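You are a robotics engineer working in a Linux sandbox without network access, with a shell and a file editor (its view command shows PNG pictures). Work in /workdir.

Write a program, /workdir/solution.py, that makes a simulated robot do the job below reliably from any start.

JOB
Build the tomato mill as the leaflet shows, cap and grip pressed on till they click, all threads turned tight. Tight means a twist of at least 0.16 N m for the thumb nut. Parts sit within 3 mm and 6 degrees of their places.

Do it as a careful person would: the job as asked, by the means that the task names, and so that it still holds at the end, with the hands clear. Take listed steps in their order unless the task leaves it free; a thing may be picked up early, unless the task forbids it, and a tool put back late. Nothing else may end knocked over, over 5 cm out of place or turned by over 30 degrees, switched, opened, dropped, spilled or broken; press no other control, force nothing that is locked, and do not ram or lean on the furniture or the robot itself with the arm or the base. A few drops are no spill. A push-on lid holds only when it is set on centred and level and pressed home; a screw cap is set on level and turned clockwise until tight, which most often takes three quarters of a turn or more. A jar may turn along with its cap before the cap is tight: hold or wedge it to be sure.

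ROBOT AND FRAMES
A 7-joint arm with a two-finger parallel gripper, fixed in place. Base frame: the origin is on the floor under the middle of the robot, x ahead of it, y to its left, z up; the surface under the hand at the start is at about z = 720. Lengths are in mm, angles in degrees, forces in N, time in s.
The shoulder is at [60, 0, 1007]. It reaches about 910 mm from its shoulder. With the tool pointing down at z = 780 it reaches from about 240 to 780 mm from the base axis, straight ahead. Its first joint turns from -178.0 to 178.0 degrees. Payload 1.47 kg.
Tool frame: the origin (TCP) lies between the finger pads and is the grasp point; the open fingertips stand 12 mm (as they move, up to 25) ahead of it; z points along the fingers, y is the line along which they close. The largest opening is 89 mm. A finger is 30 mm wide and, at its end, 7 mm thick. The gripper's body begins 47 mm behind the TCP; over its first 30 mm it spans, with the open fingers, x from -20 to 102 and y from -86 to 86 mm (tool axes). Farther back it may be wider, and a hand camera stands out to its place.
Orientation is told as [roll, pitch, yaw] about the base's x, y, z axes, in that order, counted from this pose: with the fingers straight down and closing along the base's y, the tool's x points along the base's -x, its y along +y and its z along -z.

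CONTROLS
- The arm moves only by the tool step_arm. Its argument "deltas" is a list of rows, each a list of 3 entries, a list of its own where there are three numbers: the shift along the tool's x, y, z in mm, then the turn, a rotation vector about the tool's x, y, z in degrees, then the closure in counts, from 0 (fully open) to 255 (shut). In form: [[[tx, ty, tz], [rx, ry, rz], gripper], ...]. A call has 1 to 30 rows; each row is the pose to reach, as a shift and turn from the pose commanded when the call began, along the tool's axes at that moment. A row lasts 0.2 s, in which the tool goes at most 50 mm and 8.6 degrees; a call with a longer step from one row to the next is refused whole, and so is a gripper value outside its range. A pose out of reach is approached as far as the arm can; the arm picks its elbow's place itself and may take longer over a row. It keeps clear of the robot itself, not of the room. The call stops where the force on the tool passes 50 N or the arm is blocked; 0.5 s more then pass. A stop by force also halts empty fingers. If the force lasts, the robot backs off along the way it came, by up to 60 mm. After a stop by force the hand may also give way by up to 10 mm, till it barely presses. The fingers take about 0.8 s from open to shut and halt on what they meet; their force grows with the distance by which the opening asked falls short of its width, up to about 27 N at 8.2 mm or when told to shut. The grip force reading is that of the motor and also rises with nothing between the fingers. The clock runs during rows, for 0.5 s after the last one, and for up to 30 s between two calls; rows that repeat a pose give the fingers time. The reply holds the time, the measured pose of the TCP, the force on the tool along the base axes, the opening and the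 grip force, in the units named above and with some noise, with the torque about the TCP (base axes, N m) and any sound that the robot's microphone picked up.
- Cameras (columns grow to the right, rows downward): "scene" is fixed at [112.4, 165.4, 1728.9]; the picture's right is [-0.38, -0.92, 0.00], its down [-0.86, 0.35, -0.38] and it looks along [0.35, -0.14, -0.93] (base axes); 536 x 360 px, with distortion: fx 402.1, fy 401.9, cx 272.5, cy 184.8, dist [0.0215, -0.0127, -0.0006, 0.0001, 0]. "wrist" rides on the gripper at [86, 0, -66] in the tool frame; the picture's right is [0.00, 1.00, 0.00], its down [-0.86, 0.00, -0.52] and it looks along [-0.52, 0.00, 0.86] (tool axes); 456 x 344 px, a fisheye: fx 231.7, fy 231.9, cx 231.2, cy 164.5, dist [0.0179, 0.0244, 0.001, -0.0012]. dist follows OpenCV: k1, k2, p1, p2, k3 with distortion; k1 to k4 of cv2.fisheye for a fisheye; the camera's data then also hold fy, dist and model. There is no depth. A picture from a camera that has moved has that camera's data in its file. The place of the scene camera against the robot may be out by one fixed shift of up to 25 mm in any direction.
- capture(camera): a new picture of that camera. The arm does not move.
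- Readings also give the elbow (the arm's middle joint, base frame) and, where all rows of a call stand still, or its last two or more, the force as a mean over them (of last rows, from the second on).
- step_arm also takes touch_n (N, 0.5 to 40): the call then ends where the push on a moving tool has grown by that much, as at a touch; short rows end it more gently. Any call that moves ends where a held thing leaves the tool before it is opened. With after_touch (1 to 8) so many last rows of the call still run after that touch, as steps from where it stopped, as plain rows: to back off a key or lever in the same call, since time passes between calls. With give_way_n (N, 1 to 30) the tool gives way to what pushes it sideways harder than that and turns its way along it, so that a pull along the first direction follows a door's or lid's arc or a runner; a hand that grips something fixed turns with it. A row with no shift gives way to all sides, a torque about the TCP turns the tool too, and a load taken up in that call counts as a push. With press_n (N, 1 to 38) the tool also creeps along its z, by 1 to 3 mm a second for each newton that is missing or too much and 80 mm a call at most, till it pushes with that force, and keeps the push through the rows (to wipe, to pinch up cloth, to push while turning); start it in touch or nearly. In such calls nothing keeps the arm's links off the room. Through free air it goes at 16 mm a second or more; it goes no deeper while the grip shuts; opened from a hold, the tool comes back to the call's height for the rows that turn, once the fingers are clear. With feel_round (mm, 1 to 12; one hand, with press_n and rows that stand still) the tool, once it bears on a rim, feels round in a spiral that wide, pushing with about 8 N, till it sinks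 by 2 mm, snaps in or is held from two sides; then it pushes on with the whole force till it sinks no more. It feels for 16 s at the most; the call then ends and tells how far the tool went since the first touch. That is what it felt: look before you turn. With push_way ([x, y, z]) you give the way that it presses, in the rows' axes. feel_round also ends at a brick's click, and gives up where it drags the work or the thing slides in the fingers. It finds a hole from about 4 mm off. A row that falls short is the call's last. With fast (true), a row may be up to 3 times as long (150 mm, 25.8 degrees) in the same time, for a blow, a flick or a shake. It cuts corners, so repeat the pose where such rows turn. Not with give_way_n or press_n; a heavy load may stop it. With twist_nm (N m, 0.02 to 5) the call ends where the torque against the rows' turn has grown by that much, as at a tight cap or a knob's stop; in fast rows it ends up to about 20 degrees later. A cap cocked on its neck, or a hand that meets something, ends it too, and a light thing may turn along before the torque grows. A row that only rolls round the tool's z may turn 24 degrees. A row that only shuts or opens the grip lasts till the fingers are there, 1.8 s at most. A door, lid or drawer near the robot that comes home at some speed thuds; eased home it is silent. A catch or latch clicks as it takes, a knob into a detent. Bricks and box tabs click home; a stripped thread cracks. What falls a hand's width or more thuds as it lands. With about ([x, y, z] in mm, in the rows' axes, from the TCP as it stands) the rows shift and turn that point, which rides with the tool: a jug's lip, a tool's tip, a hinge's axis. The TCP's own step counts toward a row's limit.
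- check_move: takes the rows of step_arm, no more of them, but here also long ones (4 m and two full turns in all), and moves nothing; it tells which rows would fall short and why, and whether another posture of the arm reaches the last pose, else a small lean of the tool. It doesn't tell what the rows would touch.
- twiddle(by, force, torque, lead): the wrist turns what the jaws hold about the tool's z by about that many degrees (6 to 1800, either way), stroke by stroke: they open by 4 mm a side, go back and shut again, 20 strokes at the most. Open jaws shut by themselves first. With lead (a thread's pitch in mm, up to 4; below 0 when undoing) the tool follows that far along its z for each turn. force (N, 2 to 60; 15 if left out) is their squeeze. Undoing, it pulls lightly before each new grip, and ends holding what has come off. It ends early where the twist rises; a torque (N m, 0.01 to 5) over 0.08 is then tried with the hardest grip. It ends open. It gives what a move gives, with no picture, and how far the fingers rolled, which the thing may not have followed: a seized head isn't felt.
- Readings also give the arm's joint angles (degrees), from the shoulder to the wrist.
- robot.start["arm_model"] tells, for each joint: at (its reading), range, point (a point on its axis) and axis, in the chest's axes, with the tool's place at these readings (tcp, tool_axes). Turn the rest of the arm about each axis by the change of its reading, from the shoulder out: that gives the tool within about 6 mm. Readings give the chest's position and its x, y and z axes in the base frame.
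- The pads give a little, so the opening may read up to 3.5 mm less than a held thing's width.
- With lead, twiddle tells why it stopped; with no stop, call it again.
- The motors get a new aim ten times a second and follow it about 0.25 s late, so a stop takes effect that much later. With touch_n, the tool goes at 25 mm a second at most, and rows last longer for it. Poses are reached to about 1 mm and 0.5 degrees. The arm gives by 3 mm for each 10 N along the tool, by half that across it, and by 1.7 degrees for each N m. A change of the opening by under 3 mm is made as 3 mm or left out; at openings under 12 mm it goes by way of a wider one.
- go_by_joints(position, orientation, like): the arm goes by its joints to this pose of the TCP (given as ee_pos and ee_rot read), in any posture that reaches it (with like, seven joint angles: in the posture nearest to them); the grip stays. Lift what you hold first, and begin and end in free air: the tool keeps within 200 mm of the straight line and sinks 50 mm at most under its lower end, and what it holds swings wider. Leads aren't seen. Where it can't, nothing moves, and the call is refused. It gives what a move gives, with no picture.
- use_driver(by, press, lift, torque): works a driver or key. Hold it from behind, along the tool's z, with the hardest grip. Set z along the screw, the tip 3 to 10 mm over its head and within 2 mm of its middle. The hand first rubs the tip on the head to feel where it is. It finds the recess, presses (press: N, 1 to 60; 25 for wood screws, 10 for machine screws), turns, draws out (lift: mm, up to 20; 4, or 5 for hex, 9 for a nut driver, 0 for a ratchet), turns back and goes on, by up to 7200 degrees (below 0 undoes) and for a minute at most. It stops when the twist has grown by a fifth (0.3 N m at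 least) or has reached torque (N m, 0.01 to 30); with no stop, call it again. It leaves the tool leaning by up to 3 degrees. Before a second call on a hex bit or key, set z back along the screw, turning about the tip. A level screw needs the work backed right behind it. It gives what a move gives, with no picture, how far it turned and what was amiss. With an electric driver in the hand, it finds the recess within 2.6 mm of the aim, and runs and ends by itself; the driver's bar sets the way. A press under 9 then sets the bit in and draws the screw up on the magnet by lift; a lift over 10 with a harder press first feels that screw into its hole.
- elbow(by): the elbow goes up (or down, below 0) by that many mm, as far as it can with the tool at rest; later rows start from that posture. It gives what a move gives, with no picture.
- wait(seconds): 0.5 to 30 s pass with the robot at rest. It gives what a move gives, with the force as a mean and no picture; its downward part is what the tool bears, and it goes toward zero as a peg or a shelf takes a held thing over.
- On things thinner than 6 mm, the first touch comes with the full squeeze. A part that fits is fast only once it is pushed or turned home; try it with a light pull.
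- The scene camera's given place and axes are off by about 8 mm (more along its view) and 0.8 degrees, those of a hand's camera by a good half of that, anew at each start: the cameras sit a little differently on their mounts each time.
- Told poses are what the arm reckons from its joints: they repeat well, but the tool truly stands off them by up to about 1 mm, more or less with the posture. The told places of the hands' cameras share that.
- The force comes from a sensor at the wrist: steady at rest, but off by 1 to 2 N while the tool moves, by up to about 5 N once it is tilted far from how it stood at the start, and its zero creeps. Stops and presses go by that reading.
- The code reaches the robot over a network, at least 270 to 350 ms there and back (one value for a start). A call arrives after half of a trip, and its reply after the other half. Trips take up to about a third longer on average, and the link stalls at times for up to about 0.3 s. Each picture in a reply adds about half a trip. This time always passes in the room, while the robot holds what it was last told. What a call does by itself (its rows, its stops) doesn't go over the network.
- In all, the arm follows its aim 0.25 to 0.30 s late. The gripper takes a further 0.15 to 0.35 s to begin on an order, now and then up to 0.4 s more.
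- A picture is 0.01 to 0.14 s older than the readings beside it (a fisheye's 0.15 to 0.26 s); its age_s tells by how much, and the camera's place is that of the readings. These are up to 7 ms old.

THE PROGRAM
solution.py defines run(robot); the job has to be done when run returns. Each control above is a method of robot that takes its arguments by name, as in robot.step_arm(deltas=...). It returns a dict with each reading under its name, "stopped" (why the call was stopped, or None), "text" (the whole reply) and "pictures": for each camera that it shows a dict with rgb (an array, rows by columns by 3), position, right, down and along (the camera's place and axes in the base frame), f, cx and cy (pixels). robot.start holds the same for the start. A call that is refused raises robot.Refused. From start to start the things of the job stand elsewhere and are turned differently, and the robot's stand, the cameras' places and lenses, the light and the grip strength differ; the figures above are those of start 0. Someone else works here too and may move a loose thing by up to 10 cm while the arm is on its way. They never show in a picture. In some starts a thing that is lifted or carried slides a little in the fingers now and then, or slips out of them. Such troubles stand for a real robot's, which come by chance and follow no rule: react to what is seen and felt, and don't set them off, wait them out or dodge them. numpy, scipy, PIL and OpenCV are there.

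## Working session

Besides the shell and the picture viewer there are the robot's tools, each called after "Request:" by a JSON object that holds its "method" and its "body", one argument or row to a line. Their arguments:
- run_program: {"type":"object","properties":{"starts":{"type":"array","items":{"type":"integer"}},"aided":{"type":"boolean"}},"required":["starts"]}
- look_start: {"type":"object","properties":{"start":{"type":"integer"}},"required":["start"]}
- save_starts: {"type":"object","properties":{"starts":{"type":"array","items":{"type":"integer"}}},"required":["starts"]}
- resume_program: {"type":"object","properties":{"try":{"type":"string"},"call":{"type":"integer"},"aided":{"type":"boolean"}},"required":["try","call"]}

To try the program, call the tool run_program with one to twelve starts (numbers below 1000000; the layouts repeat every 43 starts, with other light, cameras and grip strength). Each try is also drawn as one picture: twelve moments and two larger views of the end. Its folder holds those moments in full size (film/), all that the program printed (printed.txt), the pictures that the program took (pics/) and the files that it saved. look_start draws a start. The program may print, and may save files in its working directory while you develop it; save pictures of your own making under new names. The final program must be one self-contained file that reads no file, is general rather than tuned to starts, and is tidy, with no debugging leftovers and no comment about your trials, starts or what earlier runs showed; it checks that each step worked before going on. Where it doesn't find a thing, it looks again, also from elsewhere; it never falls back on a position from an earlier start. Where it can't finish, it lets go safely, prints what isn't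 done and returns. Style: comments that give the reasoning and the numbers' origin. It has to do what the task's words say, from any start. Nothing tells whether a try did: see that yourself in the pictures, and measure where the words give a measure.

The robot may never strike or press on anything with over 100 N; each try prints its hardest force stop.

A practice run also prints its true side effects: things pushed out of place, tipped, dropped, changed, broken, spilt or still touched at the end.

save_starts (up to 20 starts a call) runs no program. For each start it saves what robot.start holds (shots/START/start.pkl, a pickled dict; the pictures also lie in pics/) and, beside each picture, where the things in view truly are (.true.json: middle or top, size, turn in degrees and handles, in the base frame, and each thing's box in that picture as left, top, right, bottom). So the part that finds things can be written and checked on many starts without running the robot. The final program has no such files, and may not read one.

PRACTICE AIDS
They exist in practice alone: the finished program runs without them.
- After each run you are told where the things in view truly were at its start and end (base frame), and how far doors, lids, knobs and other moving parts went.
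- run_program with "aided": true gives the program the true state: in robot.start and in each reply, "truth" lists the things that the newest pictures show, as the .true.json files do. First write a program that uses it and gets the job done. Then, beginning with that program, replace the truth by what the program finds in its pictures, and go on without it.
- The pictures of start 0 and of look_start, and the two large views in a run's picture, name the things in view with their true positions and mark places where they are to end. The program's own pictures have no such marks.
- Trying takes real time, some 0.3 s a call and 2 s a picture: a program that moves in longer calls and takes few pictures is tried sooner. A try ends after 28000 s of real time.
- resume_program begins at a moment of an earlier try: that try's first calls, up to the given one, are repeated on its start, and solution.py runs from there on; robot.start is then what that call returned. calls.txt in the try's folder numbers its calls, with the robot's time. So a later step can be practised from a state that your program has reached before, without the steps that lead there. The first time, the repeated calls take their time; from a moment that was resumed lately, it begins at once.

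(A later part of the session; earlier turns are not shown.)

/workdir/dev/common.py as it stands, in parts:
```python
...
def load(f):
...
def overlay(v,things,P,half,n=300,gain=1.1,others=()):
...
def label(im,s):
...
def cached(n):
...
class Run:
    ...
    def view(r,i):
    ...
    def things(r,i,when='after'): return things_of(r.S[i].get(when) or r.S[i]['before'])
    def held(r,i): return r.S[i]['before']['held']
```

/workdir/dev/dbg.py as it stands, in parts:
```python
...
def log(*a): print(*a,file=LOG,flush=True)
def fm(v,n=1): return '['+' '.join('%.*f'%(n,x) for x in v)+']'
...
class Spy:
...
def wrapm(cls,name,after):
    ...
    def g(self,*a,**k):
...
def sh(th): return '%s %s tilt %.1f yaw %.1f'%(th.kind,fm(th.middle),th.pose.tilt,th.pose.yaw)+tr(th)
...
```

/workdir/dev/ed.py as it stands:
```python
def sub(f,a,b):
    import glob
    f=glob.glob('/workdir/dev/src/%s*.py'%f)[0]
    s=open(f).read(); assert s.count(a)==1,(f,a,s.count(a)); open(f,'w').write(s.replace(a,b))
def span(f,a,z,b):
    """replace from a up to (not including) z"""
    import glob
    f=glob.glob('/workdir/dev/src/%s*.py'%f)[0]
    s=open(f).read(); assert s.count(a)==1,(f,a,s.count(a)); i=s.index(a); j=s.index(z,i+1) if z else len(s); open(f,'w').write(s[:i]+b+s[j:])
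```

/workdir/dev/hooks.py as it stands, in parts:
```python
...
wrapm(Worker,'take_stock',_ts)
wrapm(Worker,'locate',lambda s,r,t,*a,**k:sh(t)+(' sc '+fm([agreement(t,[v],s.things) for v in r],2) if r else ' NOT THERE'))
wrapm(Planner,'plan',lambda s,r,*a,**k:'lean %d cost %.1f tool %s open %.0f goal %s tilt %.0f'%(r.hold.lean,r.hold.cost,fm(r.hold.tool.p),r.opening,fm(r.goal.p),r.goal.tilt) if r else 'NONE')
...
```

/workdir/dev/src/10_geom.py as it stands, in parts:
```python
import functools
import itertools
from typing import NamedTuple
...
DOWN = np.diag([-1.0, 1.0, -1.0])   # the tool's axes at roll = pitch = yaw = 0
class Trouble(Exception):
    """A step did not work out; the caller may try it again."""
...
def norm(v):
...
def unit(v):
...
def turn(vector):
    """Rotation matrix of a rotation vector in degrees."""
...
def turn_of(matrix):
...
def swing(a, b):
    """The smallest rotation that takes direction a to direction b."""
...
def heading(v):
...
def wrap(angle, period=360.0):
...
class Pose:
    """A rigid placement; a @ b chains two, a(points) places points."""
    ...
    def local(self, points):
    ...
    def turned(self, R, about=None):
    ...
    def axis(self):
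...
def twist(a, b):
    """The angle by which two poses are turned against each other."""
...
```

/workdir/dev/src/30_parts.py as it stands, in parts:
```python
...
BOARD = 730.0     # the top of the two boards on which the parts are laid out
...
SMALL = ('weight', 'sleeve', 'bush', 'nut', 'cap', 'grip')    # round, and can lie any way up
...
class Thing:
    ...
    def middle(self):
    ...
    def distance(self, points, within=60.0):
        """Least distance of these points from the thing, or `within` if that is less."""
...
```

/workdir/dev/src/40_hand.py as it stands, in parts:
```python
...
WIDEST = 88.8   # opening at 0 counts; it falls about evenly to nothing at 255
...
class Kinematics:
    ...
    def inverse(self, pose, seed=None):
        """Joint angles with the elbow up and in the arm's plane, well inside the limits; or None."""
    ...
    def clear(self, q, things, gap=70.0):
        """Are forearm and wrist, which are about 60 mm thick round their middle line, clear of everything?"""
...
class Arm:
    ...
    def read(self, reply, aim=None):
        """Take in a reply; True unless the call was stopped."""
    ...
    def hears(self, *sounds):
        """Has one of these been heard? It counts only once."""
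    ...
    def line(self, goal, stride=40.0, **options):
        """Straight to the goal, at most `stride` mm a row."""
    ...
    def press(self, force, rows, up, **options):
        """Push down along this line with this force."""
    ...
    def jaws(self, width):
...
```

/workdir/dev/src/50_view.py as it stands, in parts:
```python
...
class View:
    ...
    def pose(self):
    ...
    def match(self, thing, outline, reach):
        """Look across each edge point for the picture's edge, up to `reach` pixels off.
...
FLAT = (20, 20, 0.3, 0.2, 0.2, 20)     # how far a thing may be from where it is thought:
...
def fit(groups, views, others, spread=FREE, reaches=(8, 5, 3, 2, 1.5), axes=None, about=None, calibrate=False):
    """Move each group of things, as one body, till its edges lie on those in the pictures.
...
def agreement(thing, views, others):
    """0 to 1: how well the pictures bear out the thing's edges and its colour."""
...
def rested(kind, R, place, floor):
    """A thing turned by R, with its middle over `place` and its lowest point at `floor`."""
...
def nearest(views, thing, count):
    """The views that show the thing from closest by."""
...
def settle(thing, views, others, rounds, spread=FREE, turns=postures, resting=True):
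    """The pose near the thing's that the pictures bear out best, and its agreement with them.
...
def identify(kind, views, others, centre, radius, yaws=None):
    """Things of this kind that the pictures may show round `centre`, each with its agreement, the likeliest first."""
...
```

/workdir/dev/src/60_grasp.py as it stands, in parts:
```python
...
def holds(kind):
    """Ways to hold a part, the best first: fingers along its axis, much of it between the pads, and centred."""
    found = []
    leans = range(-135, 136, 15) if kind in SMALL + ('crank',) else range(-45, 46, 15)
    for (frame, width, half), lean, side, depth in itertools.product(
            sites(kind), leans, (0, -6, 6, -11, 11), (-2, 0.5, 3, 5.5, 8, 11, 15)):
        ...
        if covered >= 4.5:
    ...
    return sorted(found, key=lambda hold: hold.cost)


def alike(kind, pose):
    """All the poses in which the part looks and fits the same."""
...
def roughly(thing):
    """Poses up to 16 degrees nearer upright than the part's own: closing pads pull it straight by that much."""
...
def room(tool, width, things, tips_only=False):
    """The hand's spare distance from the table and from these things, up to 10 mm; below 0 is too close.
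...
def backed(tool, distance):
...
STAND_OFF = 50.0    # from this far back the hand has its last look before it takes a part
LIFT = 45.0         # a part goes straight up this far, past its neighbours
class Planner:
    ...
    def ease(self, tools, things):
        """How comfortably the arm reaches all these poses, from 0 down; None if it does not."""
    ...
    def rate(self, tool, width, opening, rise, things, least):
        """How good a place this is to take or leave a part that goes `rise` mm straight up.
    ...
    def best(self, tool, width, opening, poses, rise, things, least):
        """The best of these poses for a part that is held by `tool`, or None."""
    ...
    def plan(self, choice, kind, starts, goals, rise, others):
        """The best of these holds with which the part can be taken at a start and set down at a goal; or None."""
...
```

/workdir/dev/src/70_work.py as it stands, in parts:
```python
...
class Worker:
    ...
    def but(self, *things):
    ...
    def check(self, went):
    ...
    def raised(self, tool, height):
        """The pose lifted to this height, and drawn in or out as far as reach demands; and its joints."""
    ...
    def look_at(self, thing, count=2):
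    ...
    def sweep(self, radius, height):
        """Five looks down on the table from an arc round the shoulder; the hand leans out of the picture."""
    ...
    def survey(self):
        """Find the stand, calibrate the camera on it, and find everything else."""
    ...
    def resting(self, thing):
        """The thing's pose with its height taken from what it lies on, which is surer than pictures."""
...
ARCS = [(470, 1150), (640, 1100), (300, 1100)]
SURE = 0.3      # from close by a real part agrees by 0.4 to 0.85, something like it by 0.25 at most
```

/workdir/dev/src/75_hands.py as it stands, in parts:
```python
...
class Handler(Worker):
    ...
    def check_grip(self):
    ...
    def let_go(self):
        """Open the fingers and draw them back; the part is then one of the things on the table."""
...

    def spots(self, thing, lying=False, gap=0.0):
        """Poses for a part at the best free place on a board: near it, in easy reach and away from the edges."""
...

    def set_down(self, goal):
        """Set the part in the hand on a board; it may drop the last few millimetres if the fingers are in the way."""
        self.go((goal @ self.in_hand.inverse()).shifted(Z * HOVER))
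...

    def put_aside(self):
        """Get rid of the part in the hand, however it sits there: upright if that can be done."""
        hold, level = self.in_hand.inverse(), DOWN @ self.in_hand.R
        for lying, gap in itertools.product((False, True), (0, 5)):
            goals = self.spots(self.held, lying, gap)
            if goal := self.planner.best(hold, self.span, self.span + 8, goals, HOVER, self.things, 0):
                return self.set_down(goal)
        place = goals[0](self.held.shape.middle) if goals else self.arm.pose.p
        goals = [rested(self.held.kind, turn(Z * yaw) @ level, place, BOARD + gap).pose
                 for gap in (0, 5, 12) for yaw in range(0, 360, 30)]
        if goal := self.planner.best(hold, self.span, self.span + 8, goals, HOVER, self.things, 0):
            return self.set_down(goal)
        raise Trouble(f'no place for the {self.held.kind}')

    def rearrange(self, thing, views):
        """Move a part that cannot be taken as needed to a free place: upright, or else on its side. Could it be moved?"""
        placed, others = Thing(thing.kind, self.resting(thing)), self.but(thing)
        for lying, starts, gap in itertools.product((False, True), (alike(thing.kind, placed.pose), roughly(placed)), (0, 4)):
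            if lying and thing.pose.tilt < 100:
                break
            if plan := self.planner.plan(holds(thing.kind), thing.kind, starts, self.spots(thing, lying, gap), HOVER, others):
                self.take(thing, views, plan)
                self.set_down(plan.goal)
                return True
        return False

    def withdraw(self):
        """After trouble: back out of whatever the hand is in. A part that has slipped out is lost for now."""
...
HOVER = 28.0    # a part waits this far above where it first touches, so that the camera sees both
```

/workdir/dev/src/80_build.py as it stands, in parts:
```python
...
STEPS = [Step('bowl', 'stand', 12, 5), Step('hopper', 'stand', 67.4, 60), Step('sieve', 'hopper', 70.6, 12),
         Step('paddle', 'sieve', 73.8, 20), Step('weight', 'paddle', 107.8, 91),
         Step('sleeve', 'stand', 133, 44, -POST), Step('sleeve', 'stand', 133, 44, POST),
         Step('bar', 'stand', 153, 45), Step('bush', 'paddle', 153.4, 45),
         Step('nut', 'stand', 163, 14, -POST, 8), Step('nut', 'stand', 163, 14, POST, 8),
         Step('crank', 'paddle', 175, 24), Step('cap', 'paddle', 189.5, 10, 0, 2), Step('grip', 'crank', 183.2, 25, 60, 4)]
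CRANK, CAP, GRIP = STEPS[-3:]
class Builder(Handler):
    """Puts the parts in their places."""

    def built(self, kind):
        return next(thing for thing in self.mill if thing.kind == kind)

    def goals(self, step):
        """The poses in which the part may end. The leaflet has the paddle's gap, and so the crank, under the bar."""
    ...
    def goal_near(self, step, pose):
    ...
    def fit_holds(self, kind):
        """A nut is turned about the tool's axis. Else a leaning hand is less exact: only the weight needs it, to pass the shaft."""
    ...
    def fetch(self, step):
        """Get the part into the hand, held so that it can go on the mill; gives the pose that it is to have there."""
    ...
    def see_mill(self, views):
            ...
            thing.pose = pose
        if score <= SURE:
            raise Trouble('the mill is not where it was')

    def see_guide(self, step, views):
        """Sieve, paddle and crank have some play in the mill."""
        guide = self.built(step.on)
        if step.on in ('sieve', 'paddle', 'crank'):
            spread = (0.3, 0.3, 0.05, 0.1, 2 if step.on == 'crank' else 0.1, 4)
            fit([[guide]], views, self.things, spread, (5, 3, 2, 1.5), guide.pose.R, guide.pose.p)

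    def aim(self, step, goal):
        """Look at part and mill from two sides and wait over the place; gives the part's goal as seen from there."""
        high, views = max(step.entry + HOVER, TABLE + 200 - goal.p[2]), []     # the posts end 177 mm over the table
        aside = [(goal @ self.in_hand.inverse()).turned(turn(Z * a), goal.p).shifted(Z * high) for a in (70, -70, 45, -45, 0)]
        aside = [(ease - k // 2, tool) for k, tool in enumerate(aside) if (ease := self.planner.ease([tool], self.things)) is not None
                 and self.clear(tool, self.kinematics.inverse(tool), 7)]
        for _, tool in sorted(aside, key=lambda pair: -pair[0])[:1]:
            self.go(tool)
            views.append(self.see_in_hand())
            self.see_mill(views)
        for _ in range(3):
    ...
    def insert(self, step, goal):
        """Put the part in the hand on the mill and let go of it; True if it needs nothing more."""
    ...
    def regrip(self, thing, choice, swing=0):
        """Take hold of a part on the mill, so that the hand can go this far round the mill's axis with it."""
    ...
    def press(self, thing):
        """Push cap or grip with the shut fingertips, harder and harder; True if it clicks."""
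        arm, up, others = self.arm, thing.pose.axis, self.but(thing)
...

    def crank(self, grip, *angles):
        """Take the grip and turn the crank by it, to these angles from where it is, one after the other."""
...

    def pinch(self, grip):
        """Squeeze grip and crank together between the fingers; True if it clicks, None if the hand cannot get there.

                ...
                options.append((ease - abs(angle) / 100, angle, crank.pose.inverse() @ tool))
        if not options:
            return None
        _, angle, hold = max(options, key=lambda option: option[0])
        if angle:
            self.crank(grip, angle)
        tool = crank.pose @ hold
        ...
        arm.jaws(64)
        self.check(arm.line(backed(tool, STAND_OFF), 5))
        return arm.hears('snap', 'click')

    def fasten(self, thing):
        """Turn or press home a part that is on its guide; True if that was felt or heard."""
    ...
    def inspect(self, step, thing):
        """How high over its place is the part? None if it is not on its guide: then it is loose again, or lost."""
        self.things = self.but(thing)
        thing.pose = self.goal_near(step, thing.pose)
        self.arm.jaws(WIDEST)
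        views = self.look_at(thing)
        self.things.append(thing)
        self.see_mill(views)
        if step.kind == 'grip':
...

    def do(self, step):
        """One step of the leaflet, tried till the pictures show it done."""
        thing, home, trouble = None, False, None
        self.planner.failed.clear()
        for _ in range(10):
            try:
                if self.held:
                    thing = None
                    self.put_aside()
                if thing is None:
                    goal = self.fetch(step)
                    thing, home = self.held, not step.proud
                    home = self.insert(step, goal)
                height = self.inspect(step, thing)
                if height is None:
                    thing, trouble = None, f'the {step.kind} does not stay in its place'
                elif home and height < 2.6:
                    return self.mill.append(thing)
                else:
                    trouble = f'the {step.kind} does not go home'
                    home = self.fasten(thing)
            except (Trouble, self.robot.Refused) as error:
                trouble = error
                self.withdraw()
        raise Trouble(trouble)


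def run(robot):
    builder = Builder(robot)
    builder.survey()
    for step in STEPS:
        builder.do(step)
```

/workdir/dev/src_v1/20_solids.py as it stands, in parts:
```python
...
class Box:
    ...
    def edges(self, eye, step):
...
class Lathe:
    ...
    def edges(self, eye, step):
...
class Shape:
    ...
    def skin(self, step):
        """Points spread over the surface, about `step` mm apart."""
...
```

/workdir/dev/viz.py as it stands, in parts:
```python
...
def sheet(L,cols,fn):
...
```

```bash
cd /workdir/dev
cat > x.py <<'E'
from ed import *
span('80',"    def crank(self, grip, *angles):","    def pinch(",'''    def swing(self, grip, angle):
        """Take the grip and turn the crank by it. Once let go, the crank falls back by its 4 degrees of play on the square."""
        arm, hub, play = self.arm, self.built('paddle').pose.p, np.copysign(4, angle)
        self.regrip(grip, self.fit_holds('grip'), angle + play)
        start = arm.aim
        arm.step([start.turned(turn(Z * a), hub) for a in np.linspace(0, angle + play, 30)], touch_n=10)
        self.check_grip()
        gone = turn_of(arm.pose.R @ start.R.T)[2] - play
        self.let_go()
        for thing in (self.built('paddle'), self.built('crank')):
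            thing.pose = thing.pose.turned(turn(Z * gone), hub)
        grip.pose = self.goal_near(GRIP, grip.pose)

''')
sub('80',"self.crank(grip, angle)","self.swing(grip, angle)")
sub('80',"""        self.check(arm.line(backed(tool, STAND_OFF), 5))
        return arm.hears""","""        self.check(arm.line(backed(tool, STAND_OFF), 5) and arm.line(self.raised(arm.aim, 1020)[0]))
        return arm.hears""")
sub('80','''True if it clicks, None if the hand cannot get there.''','''True if it clicks.''')
sub('80',"""        if not options:
            return None
""","""        if not options:
            return False
""")
sub('80',"""        self.things = self.but(thing)
        thing.pose = self.goal_near(step, thing.pose)
        self.arm.jaws(WIDEST)
        views = self.look_at(thing)
        self.things.append(thing)
""","""        thing.pose = self.goal_near(step, thing.pose)
        self.arm.jaws(WIDEST)
        views = self.look_at(thing)
""")
span('80',"    def do(self, step):",None,'''    def do(self, step):
        """One step of the leaflet, tried till the pictures show it done."""
        thing, home, trouble = None, False, None
        self.planner.failed.clear()
        for _ in range(12):
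            try:
                if self.held:
                    thing = None
                    self.put_aside()
                if thing is None:
                    goal = self.fetch(step)
                    thing, home = self.held, not step.proud
                    home = self.insert(step, goal)
                height = self.inspect(step, thing)
                if height is None:
                    thing, trouble = None, f'the {step.kind} does not stay in its place'
                elif home and height < 2.6:
                    return self.mill.append(thing)
                else:
                    trouble = f'the {step.kind} does not go home'
                    home = self.fasten(thing)
            except (Trouble, self.robot.Refused) as error:
                trouble = error
                self.withdraw()
                if thing not in self.things + [self.held]:      # it has slipped out on the way
                    thing = None
        raise Trouble(trouble)

    def finish(self):
        """Leave the crank along the bar, as the leaflet shows it, and the cap fast even if it was heard to pop off."""
        crank, cap, grip = self.mill[-3:]
        loose, trouble = False, 'the crank does not stay along the bar'
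        for _ in range(6):
            try:
                off = wrap(crank.pose.yaw - self.stand.pose.yaw, 180)
                if loose := loose or self.arm.hears('pop'):
                    trouble, loose = 'the cap does not stay on', not self.press(cap)
                elif abs(off) > 2.5:
                    self.swing(grip, -off)
                else:
                    return
                if self.inspect(GRIP, grip) is None:
                    break
            except (Trouble, self.robot.Refused) as error:
                trouble = error
                self.withdraw()
                if self.held:
                    self.let_go()
        raise Trouble(trouble)

    def leave(self):
        """Set down what is still in the hand, and take the hand up and away from the mill."""
        with contextlib.suppress(Trouble, self.robot.Refused):
            self.withdraw()
            if self.held:
                self.put_aside()
            self.check(self.arm.line(self.raised(self.arm.aim, 1040)[0], touch_n=10))


def run(robot):
    builder = Builder(robot)
    try:
        builder.survey()
        for step in STEPS:
            builder.do(step)
        builder.finish()
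        print('The mill is built.')
    except (Trouble, robot.Refused) as trouble:
        left = [step.kind for step in STEPS[max(len(builder.mill) - 1, 0):]]
        print(f'Not finished: {trouble}. Still to be fitted: {", ".join(left) or "nothing"}.')
    builder.leave()
''')
sub('10',"import functools\n","import contextlib\nimport functools\n")
E
python x.py; export OMP_NUM_THREADS=1; timeout 550 python p1.py 0 2 4 5 10 14 15 19 22 26 27 33 36 38 39
```

```text
0 weight(0) lean -30 c4.2 5+0s; sleeve(89) lean -30 c4.5 1+0s; bush(0) lean 0 c1.7 5+0s; grip(89) lean -45 c4.7 ->stage tilt 0 z 730 grip(0) lean 0 c0.6 3+0s
2 weight(0) lean -15 c3.5 6+0s; bar(0) lean -15 c3.9 1+0s; bush(0) lean 0 c1.7 5+0s; grip(89) lean 60 c5.5 ->stage tilt 0 z 730 grip(0) lean 0 c0.6 4+0s
4 weight(0) lean -30 c4.2 5+0s; sleeve(89) lean -45 c5.8 ->stage tilt 0 z 730 sleeve(0) lean 0 c1.0 6+0s; sleeve(88) lean -30 c5.0 1+0s; bush(0) lean 0 c1.7 4+0s; grip(88) lean -30 c5.3 2+0s
5 weight(0) lean -30 c4.2 5+0s; bush(0) lean 0 c1.7 4+0s; FAIL nut(18) 17+1s; FAIL cap(87) 4+0s; grip(89) lean 60 c5.5 ->stage tilt 0 z 730 grip(0) lean 0 c0.6 4+0s
10 sieve(0) lean -15 c2.1 3+0s; weight(0) lean -30 c4.2 5+0s; sleeve(89) lean -15 c3.9 ->stage tilt 0 z 730 sleeve(0) lean 0 c1.0 6+0s; bush(0) lean 0 c1.7 4+0s; nut(0) lean 0 c1.5 ->stage tilt 0 z 730 nut(0) lean 0 c1.1 4+0s; cap(0) lean -15 c3.1 3+0s; grip(115) lean -105 c8.0 ->stage tilt 90 z 741 grip(90) lean -30 c3.9 12+0s
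14 weight(28) lean -15 c2.8 2+0s; sleeve(0) lean -15 c2.3 5+0s; bush(0) lean 0 c1.7 5+0s; nut(55) lean -45 c5.7 ->stage tilt 0 z 730 nut(0) lean 0 c1.1 4+0s; grip(91) lean -30 c5.3 2+0s
15 weight(0) lean -30 c4.5 4+0s; bush(0) lean 0 c1.7 5+0s; nut(44) lean -45 c5.2 ->stage tilt 0 z 730 nut(0) lean 0 c1.1 5+0s; cap(39) lean -30 c4.2 2+0s; grip(89) lean -30 c4.2 1+0s
19 sieve(0) lean -15 c2.1 3+0s; weight(0) lean -15 c3.5 6+0s; bush(0) lean 0 c1.7 4+0s; nut(44) lean -45 c5.2 ->stage tilt 0 z 730 nut(0) lean 0 c1.1 21+0s; grip(90) lean 60 c7.6 ->stage tilt 0 z 730 grip(0) lean 0 c0.6 7+0s
22 weight(0) lean -30 c4.2 5+0s; bush(0) lean 0 c1.7 5+0s; FAIL nut(43) 16+1s; nut(37) lean -15 c3.7 ->stage tilt 0 z 730 nut(0) lean 0 c1.1 3+0s; FAIL cap(178) 4+0s; grip(89) lean 60 c5.5 ->stage tilt 0 z 730 grip(0) lean 0 c0.6 3+0s
26 weight(0) lean 30 c4.2 4+0s; sleeve(0) lean -15 c2.6 8+0s; bush(0) lean 0 c1.7 5+0s; grip(71) lean -45 c4.7 ->stage tilt 0 z 730 grip(0) lean 0 c0.6 6+0s
27 weight(26) lean -30 c3.4 3+0s; bar(0) lean 0 c3.2 ->stage tilt 0 z 730 FAIL sleeve(0) 56+1s; grip(89) lean 60 c5.5 ->stage tilt 0 z 730 grip(0) lean 0 c0.6 3+0s
```

```bash
cd /workdir/dev; export OMP_NUM_THREADS=1; cat > g3.py <<'E'
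from common import *
ims=[]
def add(v,T,t,s): ims.append(label(overlay(v,[t],t.middle,70,300,others=T),s+'\n'+'%s %s tilt %d'%(t.kind,t.middle.round().astype(int),t.pose.tilt)))
for n,kind,cond in ((5,'nut',lambda t:t.pose.tilt>10),(5,'cap',lambda t:1),(22,'nut',lambda t:t.pose.tilt>10),(22,'cap',lambda t:1),(27,'sleeve',lambda t:t.middle[2]<736),(39,'nut',lambda t:t.pose.tilt>10)):
    cam,V,T=cached(n)
    for t in T:
        if t.kind==kind and cond(t):
            vs=nearest(V,t,2); b,_=settle(t,vs,T,2); t.pose=b.pose
            for v in vs[:1]: add(v,T,t,str(n))
            st=T[0]; print(n,kind,t.middle.round(),'tilt',round(t.pose.tilt),'axis',t.pose.axis.round(2),'in stand',st.pose.local(t.middle).round(),'r',norm((t.middle-[60,0,0])[:2]).round(),[(o.kind,round(o.distance(t.pose(t.shape.skin(4))))) for o in T if o is not t and o.distance(t.pose(t.shape.skin(4)))<45])
r=Run('015_start4'); T=r.things(len(r.S)-1)
for t in T:
    if t.kind=='sleeve':
        V=[r.view(i) for i in range(len(r.S)-12,len(r.S))]; add(nearest(V,t,1)[0],T,t,'4'); print(4,t.middle.round(),t.pose.axis.round(2),T[0].pose.local(t.middle).round(),[(o.kind,round(o.distance(t.pose(t.shape.skin(4))))) for o in T if o is not t and o.distance(t.pose(t.shape.skin(4)))<45])
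sheet(ims,4,'fails')
E
python g3.py
```

```text
5 nut [ 544. -169.  730.] tilt 19 axis [0.04 0.32 0.95] in stand [-167. -120.   10.] r 512.0 [('board', 1), ('sleeve', 36), ('nut', -5)]
5 nut [ 544. -169.  730.] tilt 18 axis [0.05 0.31 0.95] in stand [-167. -120.   10.] r 512.0 [('board', 0), ('sleeve', 36), ('nut', -1)]
5 cap [ 298. -152.  731.] tilt 87 axis [0.17 0.98 0.05] in stand [-132.  124.   10.] r 282.0 [('board', 10), ('bar', 38)]
22 nut [556. 350. 731.] tilt 43 axis [-0.49  0.48  0.73] in stand [ 104. -157.   11.] r 607.0 [('board', -1), ('nut', -3)]
22 nut [556. 349. 731.] tilt 44 axis [-0.49  0.49  0.72] in stand [ 104. -157.   11.] r 607.0 [('board', -1), ('nut', -1)]
22 cap [367. 147. 727.] tilt 179 axis [-0.02 -0.01 -1.  ] in stand [-168. -211.    8.] r 340.0 [('board', 24), ('bar', 42)]
27 sleeve [385. -94. 730.] tilt 1 axis [0.02 0.01 1.  ] in stand [-153.   75.   11.] r 338.0 [('stand', 33), ('board', 1), ('bar', 38), ('sleeve', -1)]
27 sleeve [385. -94. 730.] tilt 2 axis [0.03 0.01 1.  ] in stand [-153.   75.   11.] r 338.0 [('stand', 34), ('board', 1), ('bar', 38), ('sleeve', -1)]
4 [345. -76. 730.] [-0.11  0.99  0.02] [-134.   81.   10.] [('stand', 12), ('board', 19)]
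4 [512. -77. 730.] [ 0.04 -1.   -0.01] [-119.  -85.   10.] [('stand', 4), ('board', 19)]
```

View /workdir/v/fails.png

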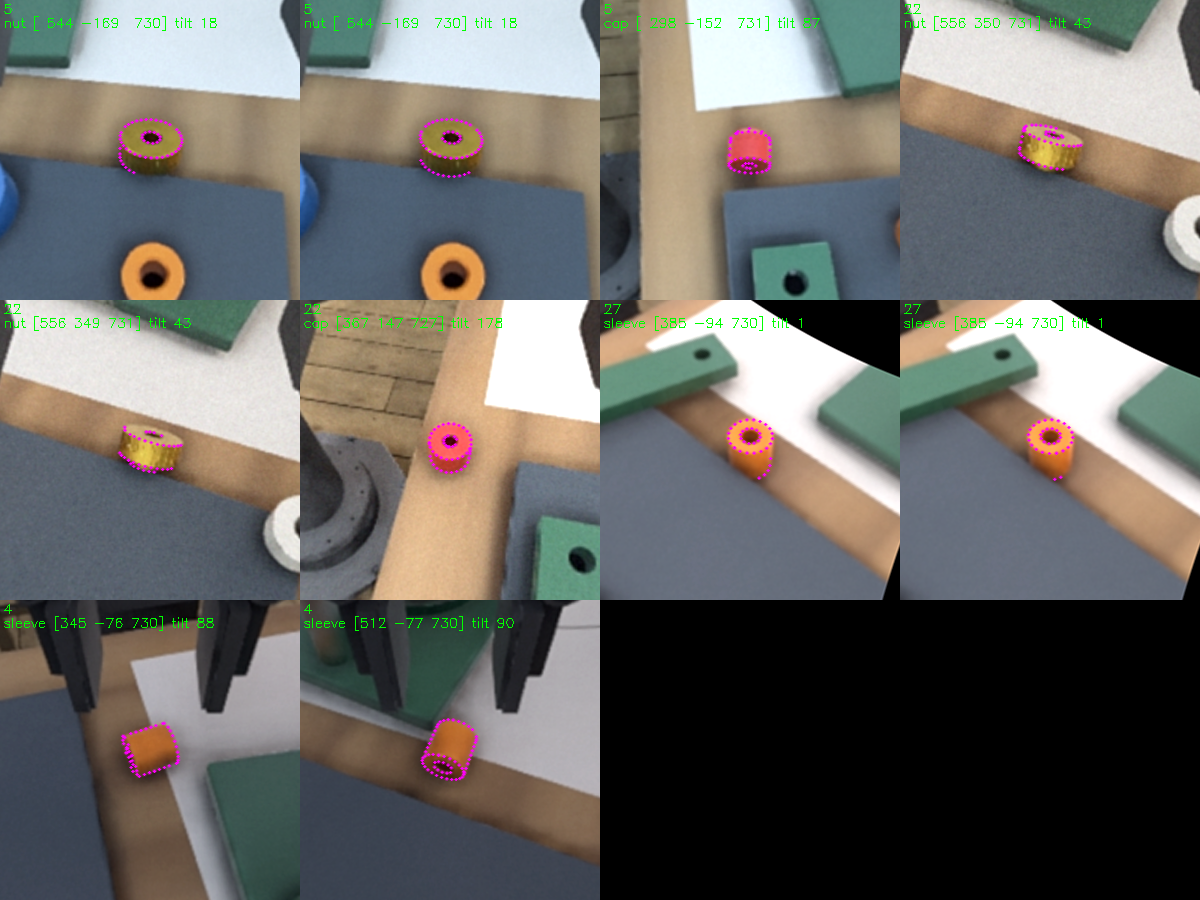

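```bash
cd /workdir/dev; export OMP_NUM_THREADS=1; cat > g4.py <<'E'
from common import *
from collections import Counter
class Fake:
    start=pickle.load(open('../shots/0/start.pkl','rb'))
def setup(n,upto):
    if isinstance(n,str): r=Run(n); T=r.things(len(r.S)-1); b=Builder(Fake); b.things=T; b.stand=T[0]; b.mill=[T[i] for i in r.S[-1]['before']['mill']]; return b
    cam,V,T=cached(n); b=Builder(Fake); b.camera=cam; b.stand=T[0]; b.mill=[T[0]]; U=[]
    for t in T:
        if t.kind in SMALL and (t.pose.tilt>10 or t.middle[2]<736): t.pose=settle(t,nearest(V,t,2),[o for o in T if norm(o.middle-t.middle)>10],2)[0].pose
        if not any(u.kind==t.kind and norm(u.middle-t.middle)<10 for u in U): U.append(t)
    b.things=U
    for s in STEPS[:upto]:
        t=(b.loose(s.kind) or [None])[0]
        if t is None: t=Thing(s.kind,Pose()); b.things.append(t)
        t.pose=b.goals(s)[0]; b.mill.append(t)
    return b
def why(b,t):
    P=b.planner; O=b.but(t); pose=b.resting(t); C=Counter(); ok=[]
    for h in holds(t.kind):
        for s in alike(t.kind,pose):
            tool=s@h.tool; op=h.width+8
            if tool.axis[2]>-.42: continue
            if room(tool,h.width,O,True)<0: C['tips']+=1
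            elif room(tool,op,O)<0: C['room']+=1
            elif P.ease([tool],O) is None: C['ik' if b.kinematics.inverse(tool) is None else 'arm']+=1
            elif P.rate(tool,h.width,op,LIFT,O,0) is None: C['way']+=1
            else: ok.append(h.lean)
    print(t.kind,t.middle.round(),round(t.pose.tilt),dict(C),'ok',sorted(Counter(ok).items()))
if __name__=='__main__':
    for n,k,u in ((5,'cap',12),(22,'cap',12),(39,'nut',9),('015_start4','sleeve',0)):
        b=setup(n,u)
        for t in b.loose(k):
            if t.pose.tilt>10: why(b,t)
E
python g4.py
```

```text
cap [ 298. -152.  731.] 87 {'tips': 3508, 'room': 48, 'arm': 5, 'ik': 26} ok [(-120, 4), (-105, 5), (-90, 1), (105, 5), (120, 4)]
cap [367. 147. 727.] 179 {'tips': 2380, 'ik': 106, 'arm': 32, 'room': 227, 'way': 3} ok [(-135, 36)]
nut [466. 266. 734.] 89 {'tips': 3396, 'room': 263, 'arm': 7} ok [(-120, 13), (-105, 13), (-90, 4), (90, 1), (105, 5), (120, 11), (135, 9)]
sleeve [345. -76. 730.] 89 {'tips': 7564, 'room': 181, 'arm': 18, 'way': 34, 'ik': 43} ok [(-105, 6), (-90, 20), (-75, 6), (-60, 8), (-45, 1), (75, 6), (90, 20), (105, 6), (120, 6), (135, 1)]
sleeve [512. -77. 730.] 91 {'tips': 7780, 'arm': 15, 'room': 174, 'ik': 2, 'way': 2} ok [(-105, 5), (-90, 19), (-75, 4), (-60, 7), (-45, 7), (75, 5), (90, 20), (105, 4), (120, 5), (135, 7)]
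```

```bash
cd /workdir/dev; export OMP_NUM_THREADS=1; cat > x.py <<'E'
from ed import *
sub('60',"leans = range(-135, 136, 15) if kind","leans = range(-180, 180, 15) if kind")
span('75',"    def spots(self,","    def set_down(",'''    def free_place(self, thing):
        """The best free place on a board for a part: near it, in easy reach and away from the edges."""
        def cost(place):
            free = min(t.distance(place[None] + 15 * Z, 200) for t in self.but(thing, *boards)) - thing.shape.radius
            far = abs(norm((place - self.kinematics.shoulder)[:2]) - 480)
            return 8 * max(45 - free, 0) + max(110 - free, 0) + max(far - 90, 0) + norm(place - thing.middle) / 8

        boards = [t for t in self.things if t.kind == 'board']
        if not boards:
            raise Trouble('no board to put things on')
        return min((board.pose((x, y, 10)) for board in boards for x in range(-75, 76, 25) for y in range(-100, 101, 25)), key=cost)

    def ways_to_put(self, thing, place):
        """Sets of poses for a part at this place, by its tilt; the most useful first.

        Set down at 105 degrees, a part falls on its side. It may drop 4 mm, if the fingers are in the way.
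        """
        tilts = (0, 90, 105, 180) if thing.kind in SMALL else (0, 90) if thing.kind == 'crank' else (0,)
        for tilt, gap in itertools.product(tilts, (0, 4)):
            leans = [turn((X if thing.kind == 'crank' else Y) * a) for a in {tilt, -tilt % 360}]
            yield tilt, [rested(thing.kind, turn(Z * yaw) @ lean, place, BOARD + gap).pose
                         for lean in leans for yaw in range(0, 360, 20)]

''')
sub('75','''"""Set the part in the hand on a board; it may drop the last few millimetres if the fingers are in the way."""''','''"""Set the part in the hand on a board."""''')
span('75',"    def put_aside(self):","    def withdraw(",'''    def put_aside(self):
        """Get rid of the part in the hand, however it sits there: upright if that can be done, at worst as it hangs."""
        place = self.free_place(self.held)
        hanging = [[rested(self.held.kind, turn(Z * yaw) @ DOWN @ self.in_hand.R, place, BOARD + gap).pose
                    for yaw in range(0, 360, 30)] for gap in (0, 5, 12)]
        for goals in [goals for _, goals in self.ways_to_put(self.held, place)] + hanging:
            if goal := self.planner.best(self.in_hand.inverse(), self.span, self.span + 8, goals, HOVER, self.things, 0):
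                return self.set_down(goal)
        raise Trouble(f'no place for the {self.held.kind}')

    def rearrange(self, thing, views):
        """Move a part that cannot be taken as needed to a free place, as near upright as can be. Could it be moved?"""
        placed, place = Thing(thing.kind, self.resting(thing)), self.free_place(thing)
        for tilt, goals in self.ways_to_put(thing, place):
            gain = placed.pose.tilt - tilt
            if gain > 10 or gain > -12 and norm(place - thing.middle) > 40:
                for starts in (alike(thing.kind, placed.pose), roughly(placed)):
                    if plan := self.planner.plan(holds(thing.kind), thing.kind, starts, goals, HOVER, self.but(thing)):
                        self.take(thing, views, plan)
                        self.set_down(plan.goal)
                        return True
        return False

''')
E
python x.py; cat > p2.py <<'E'
from g4 import *
class B(Builder):
    def find(s,kind): return s.cur,[]
    def locate(s,t): return [1]
    def take(s,t,v,p): s.note.append('%s(%d) lean %d c%.1f'%(t.kind,t.pose.tilt,p.hold.lean,p.hold.cost)); s.last=t
    def set_down(s,g):
        s.note.append('->stage tilt %d z %.0f'%(g.tilt,Thing(s.last.kind,g).middle[2])); t=s.last; t.pose=g
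        if 100<g.tilt<110: t.pose=rested(t.kind,turn(unit(np.cross(g.axis,Z))*15)@g.R,t.middle,BOARD).pose
        t.pose=s.resting(t)
for n,k,u in ((5,'cap',12),(22,'cap',12),(39,'nut',9),('015_start4','sleeve',0),(5,'nut',9),(22,'nut',9),(27,'sleeve',5),(33,'cap',12),(33,'sleeve',5),(36,'crank',11),(36,'grip',13),(38,'grip',13),(38,'nut',9)):
    b=setup(n,u); b.__class__=B
    for t in b.loose(k):
        if t.pose.tilt>10 or t.middle[2]<736:
            b.cur=t; b.note=[]; t0=time.time()
            try: b.fetch([s for s in STEPS if s.kind==k][0])
            except Trouble as e: b.note.append('FAIL')
            print(n,' '.join(b.note),'%.0fs'%(time.time()-t0),flush=True)
E
timeout 570 python p2.py
```

```text
5 cap(87) lean -90 c8.5 ->stage tilt 90 z 739 FAIL 9s
22 cap(178) lean 165 c13.5 ->stage tilt 105 z 740 cap(90) lean 60 c6.5 ->stage tilt 0 z 742 cap(0) lean 0 c2.1 24s
39 nut(89) lean -90 c7.1 ->stage tilt 90 z 744 nut(90) lean -30 c4.3 ->stage tilt 0 z 738 nut(0) lean 0 c1.1 13s
015_start4 sleeve(88) lean -60 c5.7 ->stage tilt 90 z 740 sleeve(90) lean 60 c7.1 ->stage tilt 0 z 740 sleeve(0) lean 0 c1.0 13s
015_start4 sleeve(90) lean -15 c3.9 ->stage tilt 0 z 740 sleeve(0) lean 0 c1.0 5s
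5 nut(18) lean 0 c1.7 1s
22 nut(43) lean -30 c4.3 ->stage tilt 0 z 738 nut(0) lean 0 c1.1 4s
27 sleeve(179) lean 0 c1.7 1s
33 cap(88) lean 60 c6.8 ->stage tilt 0 z 738 cap(0) lean 0 c1.6 4s
33 sleeve(178) lean 0 c1.7 1s
36 crank(79) lean 75 c8.4 ->stage tilt 90 z 740 FAIL 3s
36 grip(94) lean 60 c7.6 ->stage tilt 0 z 749 grip(0) lean 0 c0.6 5s
38 grip(90) lean 60 c5.5 ->stage tilt 0 z 749 grip(0) lean 0 c0.6 4s
38 nut(17) lean 0 c1.7 1s
```

```bash
cd /workdir/dev; export OMP_NUM_THREADS=1; cat > p3.py <<'E'
exec(open('p2.py').read().split('for n,k,u in')[0])
for n,k,u in ((5,'cap',12),(36,'crank',11)):
    b=setup(n,u); b.__class__=B; t=b.loose(k)[0]
    if k=='crank':
        cam,V,T=cached(n); t.pose=settle(t,nearest(V,t,2),b.but(t),3)[0].pose; print(t.pose.R.round(2),t.middle)
    why(b,t); b.cur=t; b.note=[]
    try: b.fetch([s for s in STEPS if s.kind==k][0])
    except Trouble as e: b.note.append('FAIL')
    print(b.note,t.pose.R.round(2),b.free_place(t)); why(b,t)
    if k=='crank': sheet([overlay(v,[],t0.middle,70,400) for t0 in [[x for x in T if x.kind==k][0]] for v in nearest(V,t0,2)],2,'a')
E
python p3.py
```

```text
cap [ 298. -152.  731.] 87 {'tips': 3676, 'room': 56, 'arm': 6, 'ik': 29} ok [(-120, 4), (-105, 5), (-90, 1), (105, 5), (120, 4)]
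['cap(87) lean -90 c8.5', '->stage tilt 90 z 739', 'FAIL'] [[-0.   -0.64 -0.77]
 [ 0.   -0.77  0.64]
 [-1.    0.    0.  ]] [ 415.53765307 -260.54357769  730.24209276]
cap [ 416. -261.  739.] 90 {'tips': 3872, 'way': 7, 'room': 42, 'ik': 46} ok [(-120, 4), (-105, 9), (-90, 22), (-75, 8), (-60, 4), (90, 8)]
[[ 0.59  0.19 -0.79]
 [-0.81  0.22 -0.55]
 [ 0.07  0.96  0.29]] [352.44365561  82.81729739 733.65856814]
crank [352.  83. 734.] 73 {'tips': 376, 'room': 14, 'ik': 48} ok [(-105, 3), (-90, 8), (-75, 9)]
['FAIL'] [[ 0.59  0.19 -0.79]
 [-0.81  0.22 -0.55]
 [ 0.07  0.96  0.29]] [615.24802054  98.71254103 728.64359059]
crank [352.  83. 734.] 73 {'tips': 376, 'room': 14, 'ik': 48} ok [(-105, 3), (-90, 8), (-75, 9)]
```

View /workdir/v/a.png

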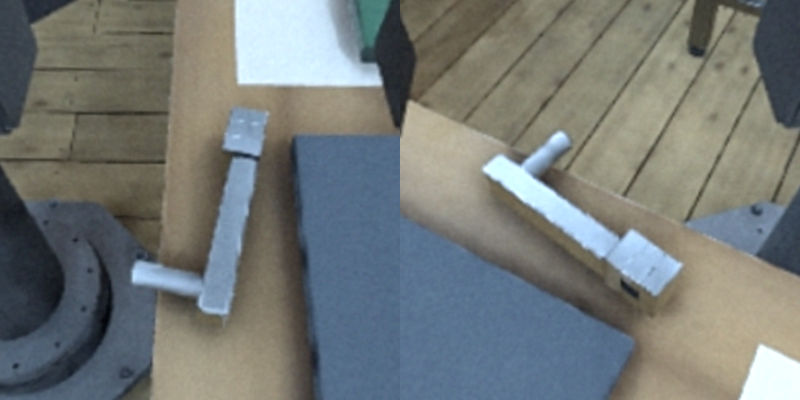

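```bash
cd /workdir/dev; export OMP_NUM_THREADS=1; cat > p4.py <<'E'
exec(open('p2.py').read().split('for n,k,u in')[0])
for n,k,u in ((5,'cap',12),(36,'crank',11),(39,'nut',9)):
    b=setup(n,u); t=[t for t in b.loose(k) if t.pose.tilt>30][0]; place=b.free_place(t); W=list(b.ways_to_put(t,place)); az=heading(place-b.kinematics.shoulder); out=[]; t0=time.time()
    for g in W[2][1][::1 if k=='crank' else 2]:
        p=None
        for _,goals in W[:2]:
            p=p or b.planner.plan(holds(k),k,alike(k,g),goals,HOVER,b.but(t))
        out.append((round(wrap(heading(g.axis)-az)),round(g.R[2,1]),p and (p.hold.lean,round(p.hold.cost,1))))
    print(k,norm((place-b.kinematics.shoulder)[:2]),sorted(out,key=lambda o:o[:2]),time.time()-t0,flush=True)
E
timeout 570 python p4.py
```

```text
cap 440.76918348738235 [(-164, 0, None), (-144, 0, None), (-124, 0, None), (-104, 0, None), (-84, 0, None), (-64, 0, None), (-44, 0, None), (-24, 0, None), (-4, 0, None), (16, 0, None), (36, 0, None), (56, 0, None), (76, 0, None), (96, 0, None), (116, 0, None), (136, 0, None), (156, 0, None), (176, 0, None)] 15.220082521438599
crank 563.958570156202 [(-160, -1, None), (-160, 1, None), (-140, -1, None), (-140, 1, None), (-120, -1, None), (-120, 1, None), (-100, -1, None), (-100, 1, None), (-80, -1, None), (-80, 1, None), (-60, -1, None), (-60, 1, None), (-40, -1, None), (-40, 1, None), (-20, -1, None), (-20, 1, None), (0, -1, None), (0, 1, None), (20, -1, None), (20, 1, None), (40, -1, None), (40, 1, None), (60, -1, None), (60, 1, None), (80, -1, None), (80, 1, None), (100, -1, None), (100, 1, None), (120, -1, None), (120, 1, None), (140, -1, None), (140, 1, None), (160, -1, None), (160, 1, None), (180, -1, None), (180, 1, None)] 14.927310943603516
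nut 533.4465711640875 [(-179, 0, (-30, np.float64(4.3))), (-159, 0, (-30, np.float64(4.3))), (-139, 0, (60, np.float64(5.7))), (-119, 0, (60, np.float64(5.7))), (-99, 0, (60, np.float64(6.3))), (-79, 0, (60, np.float64(5.7))), (-59, 0, (60, np.float64(5.7))), (-39, 0, (60, np.float64(5.7))), (-19, 0, (60, np.float64(5.7))), (1, 0, (60, np.float64(5.7))), (21, 0, (60, np.float64(5.7))), (41, 0, (60, np.float64(5.7))), (61, 0, (60, np.float64(5.7))), (81, 0, (-30, np.float64(4.3))), (101, 0, (-30, np.float64(4.3))), (121, 0, (-30, np.float64(4.3))), (141, 0, (60, np.float64(5.7))), (161, 0, (-30, np.float64(4.3)))] 9.969046354293823
```

```bash
cd /workdir/dev; export OMP_NUM_THREADS=1; cat > x.py <<'E'
from ed import *
span('75',"    def ways_to_put(self,","    def set_down(",'''    def ways_to_put(self, thing, place):
        """Sets of poses for a part at this place, each with the tilt at which it comes to rest; the most useful first.

        Where the fingers are in the way, it may drop a little or be left to tip: from 25 degrees
        (15 for the two slender parts) it falls upright, from 105 degrees on its side.
        """
        tips = 15 if thing.kind in ('grip', 'bush') else 25
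        ways = [(0, 0, 0), (0, 0, 4), (0, tips, 0), (0, tips, 4), (90, 90, 0), (90, 90, 4), (90, 105, 0), (90, 105, 4), (180, 180, 0)]
        for rest, tilt, gap in ways[:9 if thing.kind in SMALL else 6 if thing.kind == 'crank' else 2]:
            leans = [turn((X if thing.kind == 'crank' else Y) * a) for a in {tilt, -tilt % 360}]
            yield rest, [rested(thing.kind, turn(Z * yaw) @ lean, place, BOARD + gap).pose
                         for lean in leans for yaw in range(0, 360, 20)]

''')
E
python x.py; sed -i 's/W\[2\]\[1\]/W[4][1]/; s/W\[:2\]/W[:4]/; s/p and (p.hold.lean,round(p.hold.cost,1))/p and (p.hold.lean,float(round(p.hold.cost,1)),round(p.goal.tilt),round(float_height(Thing(k,p.goal),b.things)))/; s/,(39,.nut.,9)//' p4.py; timeout 570 python p4.py
```

```text
cap 440.76918348738235 [(-164, 0, (-30, 4.3, 25, 0)), (-144, 0, (-45, 5.5, 25, 0)), (-124, 0, (-45, 5.5, 25, 0)), (-104, 0, (-30, 4.3, 25, 0)), (-84, 0, (-30, 4.3, 25, 0)), (-64, 0, (-30, 4.3, 25, 0)), (-44, 0, (-30, 4.3, 25, 0)), (-24, 0, (75, 7.5, 25, 0)), (-4, 0, (75, 7.5, 25, 0)), (16, 0, (75, 7.5, 25, 0)), (36, 0, (75, 7.5, 25, 0)), (56, 0, (-30, 4.3, 25, 0)), (76, 0, (-30, 4.3, 25, 0)), (96, 0, (75, 7.5, 25, 0)), (116, 0, (90, 8.1, 25, 0)), (136, 0, (90, 8.1, 25, 0)), (156, 0, (75, 7.5, 25, 0)), (176, 0, (90, 8.8, 25, 0))] 27.72346329689026
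crank 563.958570156202 [(-160, -1, (-30, 5.9, 25, 0)), (-160, 1, (-30, 5.9, 25, 0)), (-140, -1, (-30, 5.9, 25, 0)), (-140, 1, (-30, 5.9, 25, 0)), (-120, -1, (-30, 5.9, 25, 0)), (-120, 1, (-30, 5.9, 25, 0)), (-100, -1, (-30, 5.9, 25, 0)), (-100, 1, (-30, 5.9, 25, 0)), (-80, -1, (-30, 5.9, 25, 0)), (-80, 1, (-30, 5.9, 25, 0)), (-60, -1, (75, 8.9, 25, 0)), (-60, 1, (75, 8.9, 25, 0)), (-40, -1, (75, 8.9, 25, 0)), (-40, 1, (75, 8.9, 25, 0)), (-20, -1, (75, 8.9, 25, 0)), (-20, 1, (75, 8.9, 25, 0)), (0, -1, (75, 8.9, 25, 0)), (0, 1, (75, 8.9, 25, 0)), (20, -1, (75, 8.9, 25, 0)), (20, 1, (75, 8.9, 25, 0)), (40, -1, (75, 8.9, 25, 0)), (40, 1, (75, 8.9, 25, 0)), (60, -1, (90, 9.9, 25, 0)), (60, 1, (90, 9.9, 25, 0)), (80, -1, (-30, 5.9, 25, 0)), (80, 1, (-30, 5.9, 25, 0)), (100, -1, (90, 9.9, 25, 0)), (100, 1, (90, 9.9, 25, 0)), (120, -1, (90, 9.9, 25, 0)), (120, 1, (90, 9.9, 25, 0)), (140, -1, (75, 8.9, 25, 0)), (140, 1, (75, 8.9, 25, 0)), (160, -1, (-30, 5.9, 25, 0)), (160, 1, (-30, 5.9, 25, 0)), (180, -1, (-30, 5.9, 25, 0)), (180, 1, (-30, 5.9, 25, 0))] 38.41736197471619
```

```bash
cd /workdir/dev; export OMP_NUM_THREADS=1; cat > x.py <<'E'
from ed import *
sub('80',"""                if thing not in self.things + [self.held]:      # it has slipped out on the way
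                    thing = None
""","")
sub('80',"""        thing.pose = self.goal_near(step, thing.pose)
        self.arm.jaws(WIDEST)
""","""        thing.pose = self.goal_near(step, thing.pose)
        self.things = self.but(thing) + [thing]     # even one that slipped out may have dropped onto its guide
        self.arm.jaws(WIDEST)
""")
sub('80',"""        if score <= SURE:
            raise Trouble('the mill is not where it was')
""",'''        if score <= SURE:
            self.astray = True
            raise Trouble('the mill is not where it was')

    def find_mill(self):
        """Look for the mill from above, within the 10 cm by which someone may have moved it."""
        for arc in ARCS:
            found = identify('stand', self.sweep(*arc), self.but(*self.mill), self.stand.middle, 130)
            for pose in [stand.pose for stand, _ in found[:1]] + [self.stand.pose]:
                pose = min(alike('stand', pose), key=lambda one: twist(one, self.stand.pose))
                move = pose @ self.stand.pose.inverse()
                for thing in self.mill:
                    thing.pose = move @ thing.pose
                views = self.look_at(self.stand, 3)
                fit([self.mill], views, self.things, FLAT, (14, 10, 7, 5, 3, 2, 1.5))
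                if agreement(self.stand, views, self.things) > SURE:
                    self.astray = False
                    return
        raise Trouble('the mill is not to be found')
''')
sub('80',"""                if thing is None:
                    goal = self.fetch(step)""","""                if self.astray:
                    self.find_mill()
                if thing is None:
                    goal = self.fetch(step)""")
sub('80','''    """Puts the parts in their places."""
''','''    """Puts the parts in their places."""

    astray = False      # the mill was not seen where it was thought to be
''')
E
python x.py; cat >> hooks.py <<'E'
wrapm(Builder,'finish',lambda s,r:'=== FINISHED call %d t %.0f '%(ST['n'],ST['t'])+sh(s.built('crank'))+' | '+sh(s.built('paddle'))+' | stand yaw %.1f'%s.stand.pose.yaw)
wrapm(Builder,'screw',lambda s,r:'%s q %s'%(r,fm(s.arm.q,0)))
wrapm(Builder,'pinch',lambda s,r,*a:str(r))
wrapm(Builder,'press',lambda s,r,t:t.kind+' '+str(r))
wrapm(Builder,'swing',lambda s,r,g,a:'%.1f'%a)
wrapm(Builder,'find_mill',lambda s,r:sh(s.stand))
wrapm(Handler,'set_down',lambda s,r,g:'tilt %.0f'%g.tilt)
E
cat > s1.py <<'E'
"""summary of runs: s1.py 021"""
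import sys,glob,re,os
for d in sorted(glob.glob('/workdir/runs/%s*'%sys.argv[1]),key=lambda s:(s[:17],int(s.split('start')[1]))):
    L=open(d+'/log.txt').read().split('\n'); out=[]; n=''
    for l in L:
        m=re.match(r'  #(\d+)',l)
        if m: n=m.group(1)
        if l.startswith(('TROUBLE','Traceback','  REFUSED','set_down','find_mill','swing')) or 'NOT THERE' in l or l.startswith(('lower','press','pinch','screw','inspect')) and 'False' in l: out.append('#%s %s'%(n,l.replace('TROUBLE','T:')[:70].split(' (')[0] if not l.startswith('TROUBLE') else l[8:100]))
        elif 'heard' in l and 'snap' not in l: out.append('#%s %s'%(n,l[l.index('heard'):][:40]))
        elif 'force on the tool passed' in l or 'blocked' in l: out.append('#%s FORCE'%n)
        elif l.startswith('finish'): out.append(re.sub(r'\[[^\]]*\]|tilt [\d.]+|err|  +','',l[11:]))
    print(os.path.basename(d),'; '.join(out),'||',open(d+'/printed.txt').read().strip()[-200:])
E
python mk.py
```

```text
(no output)
```

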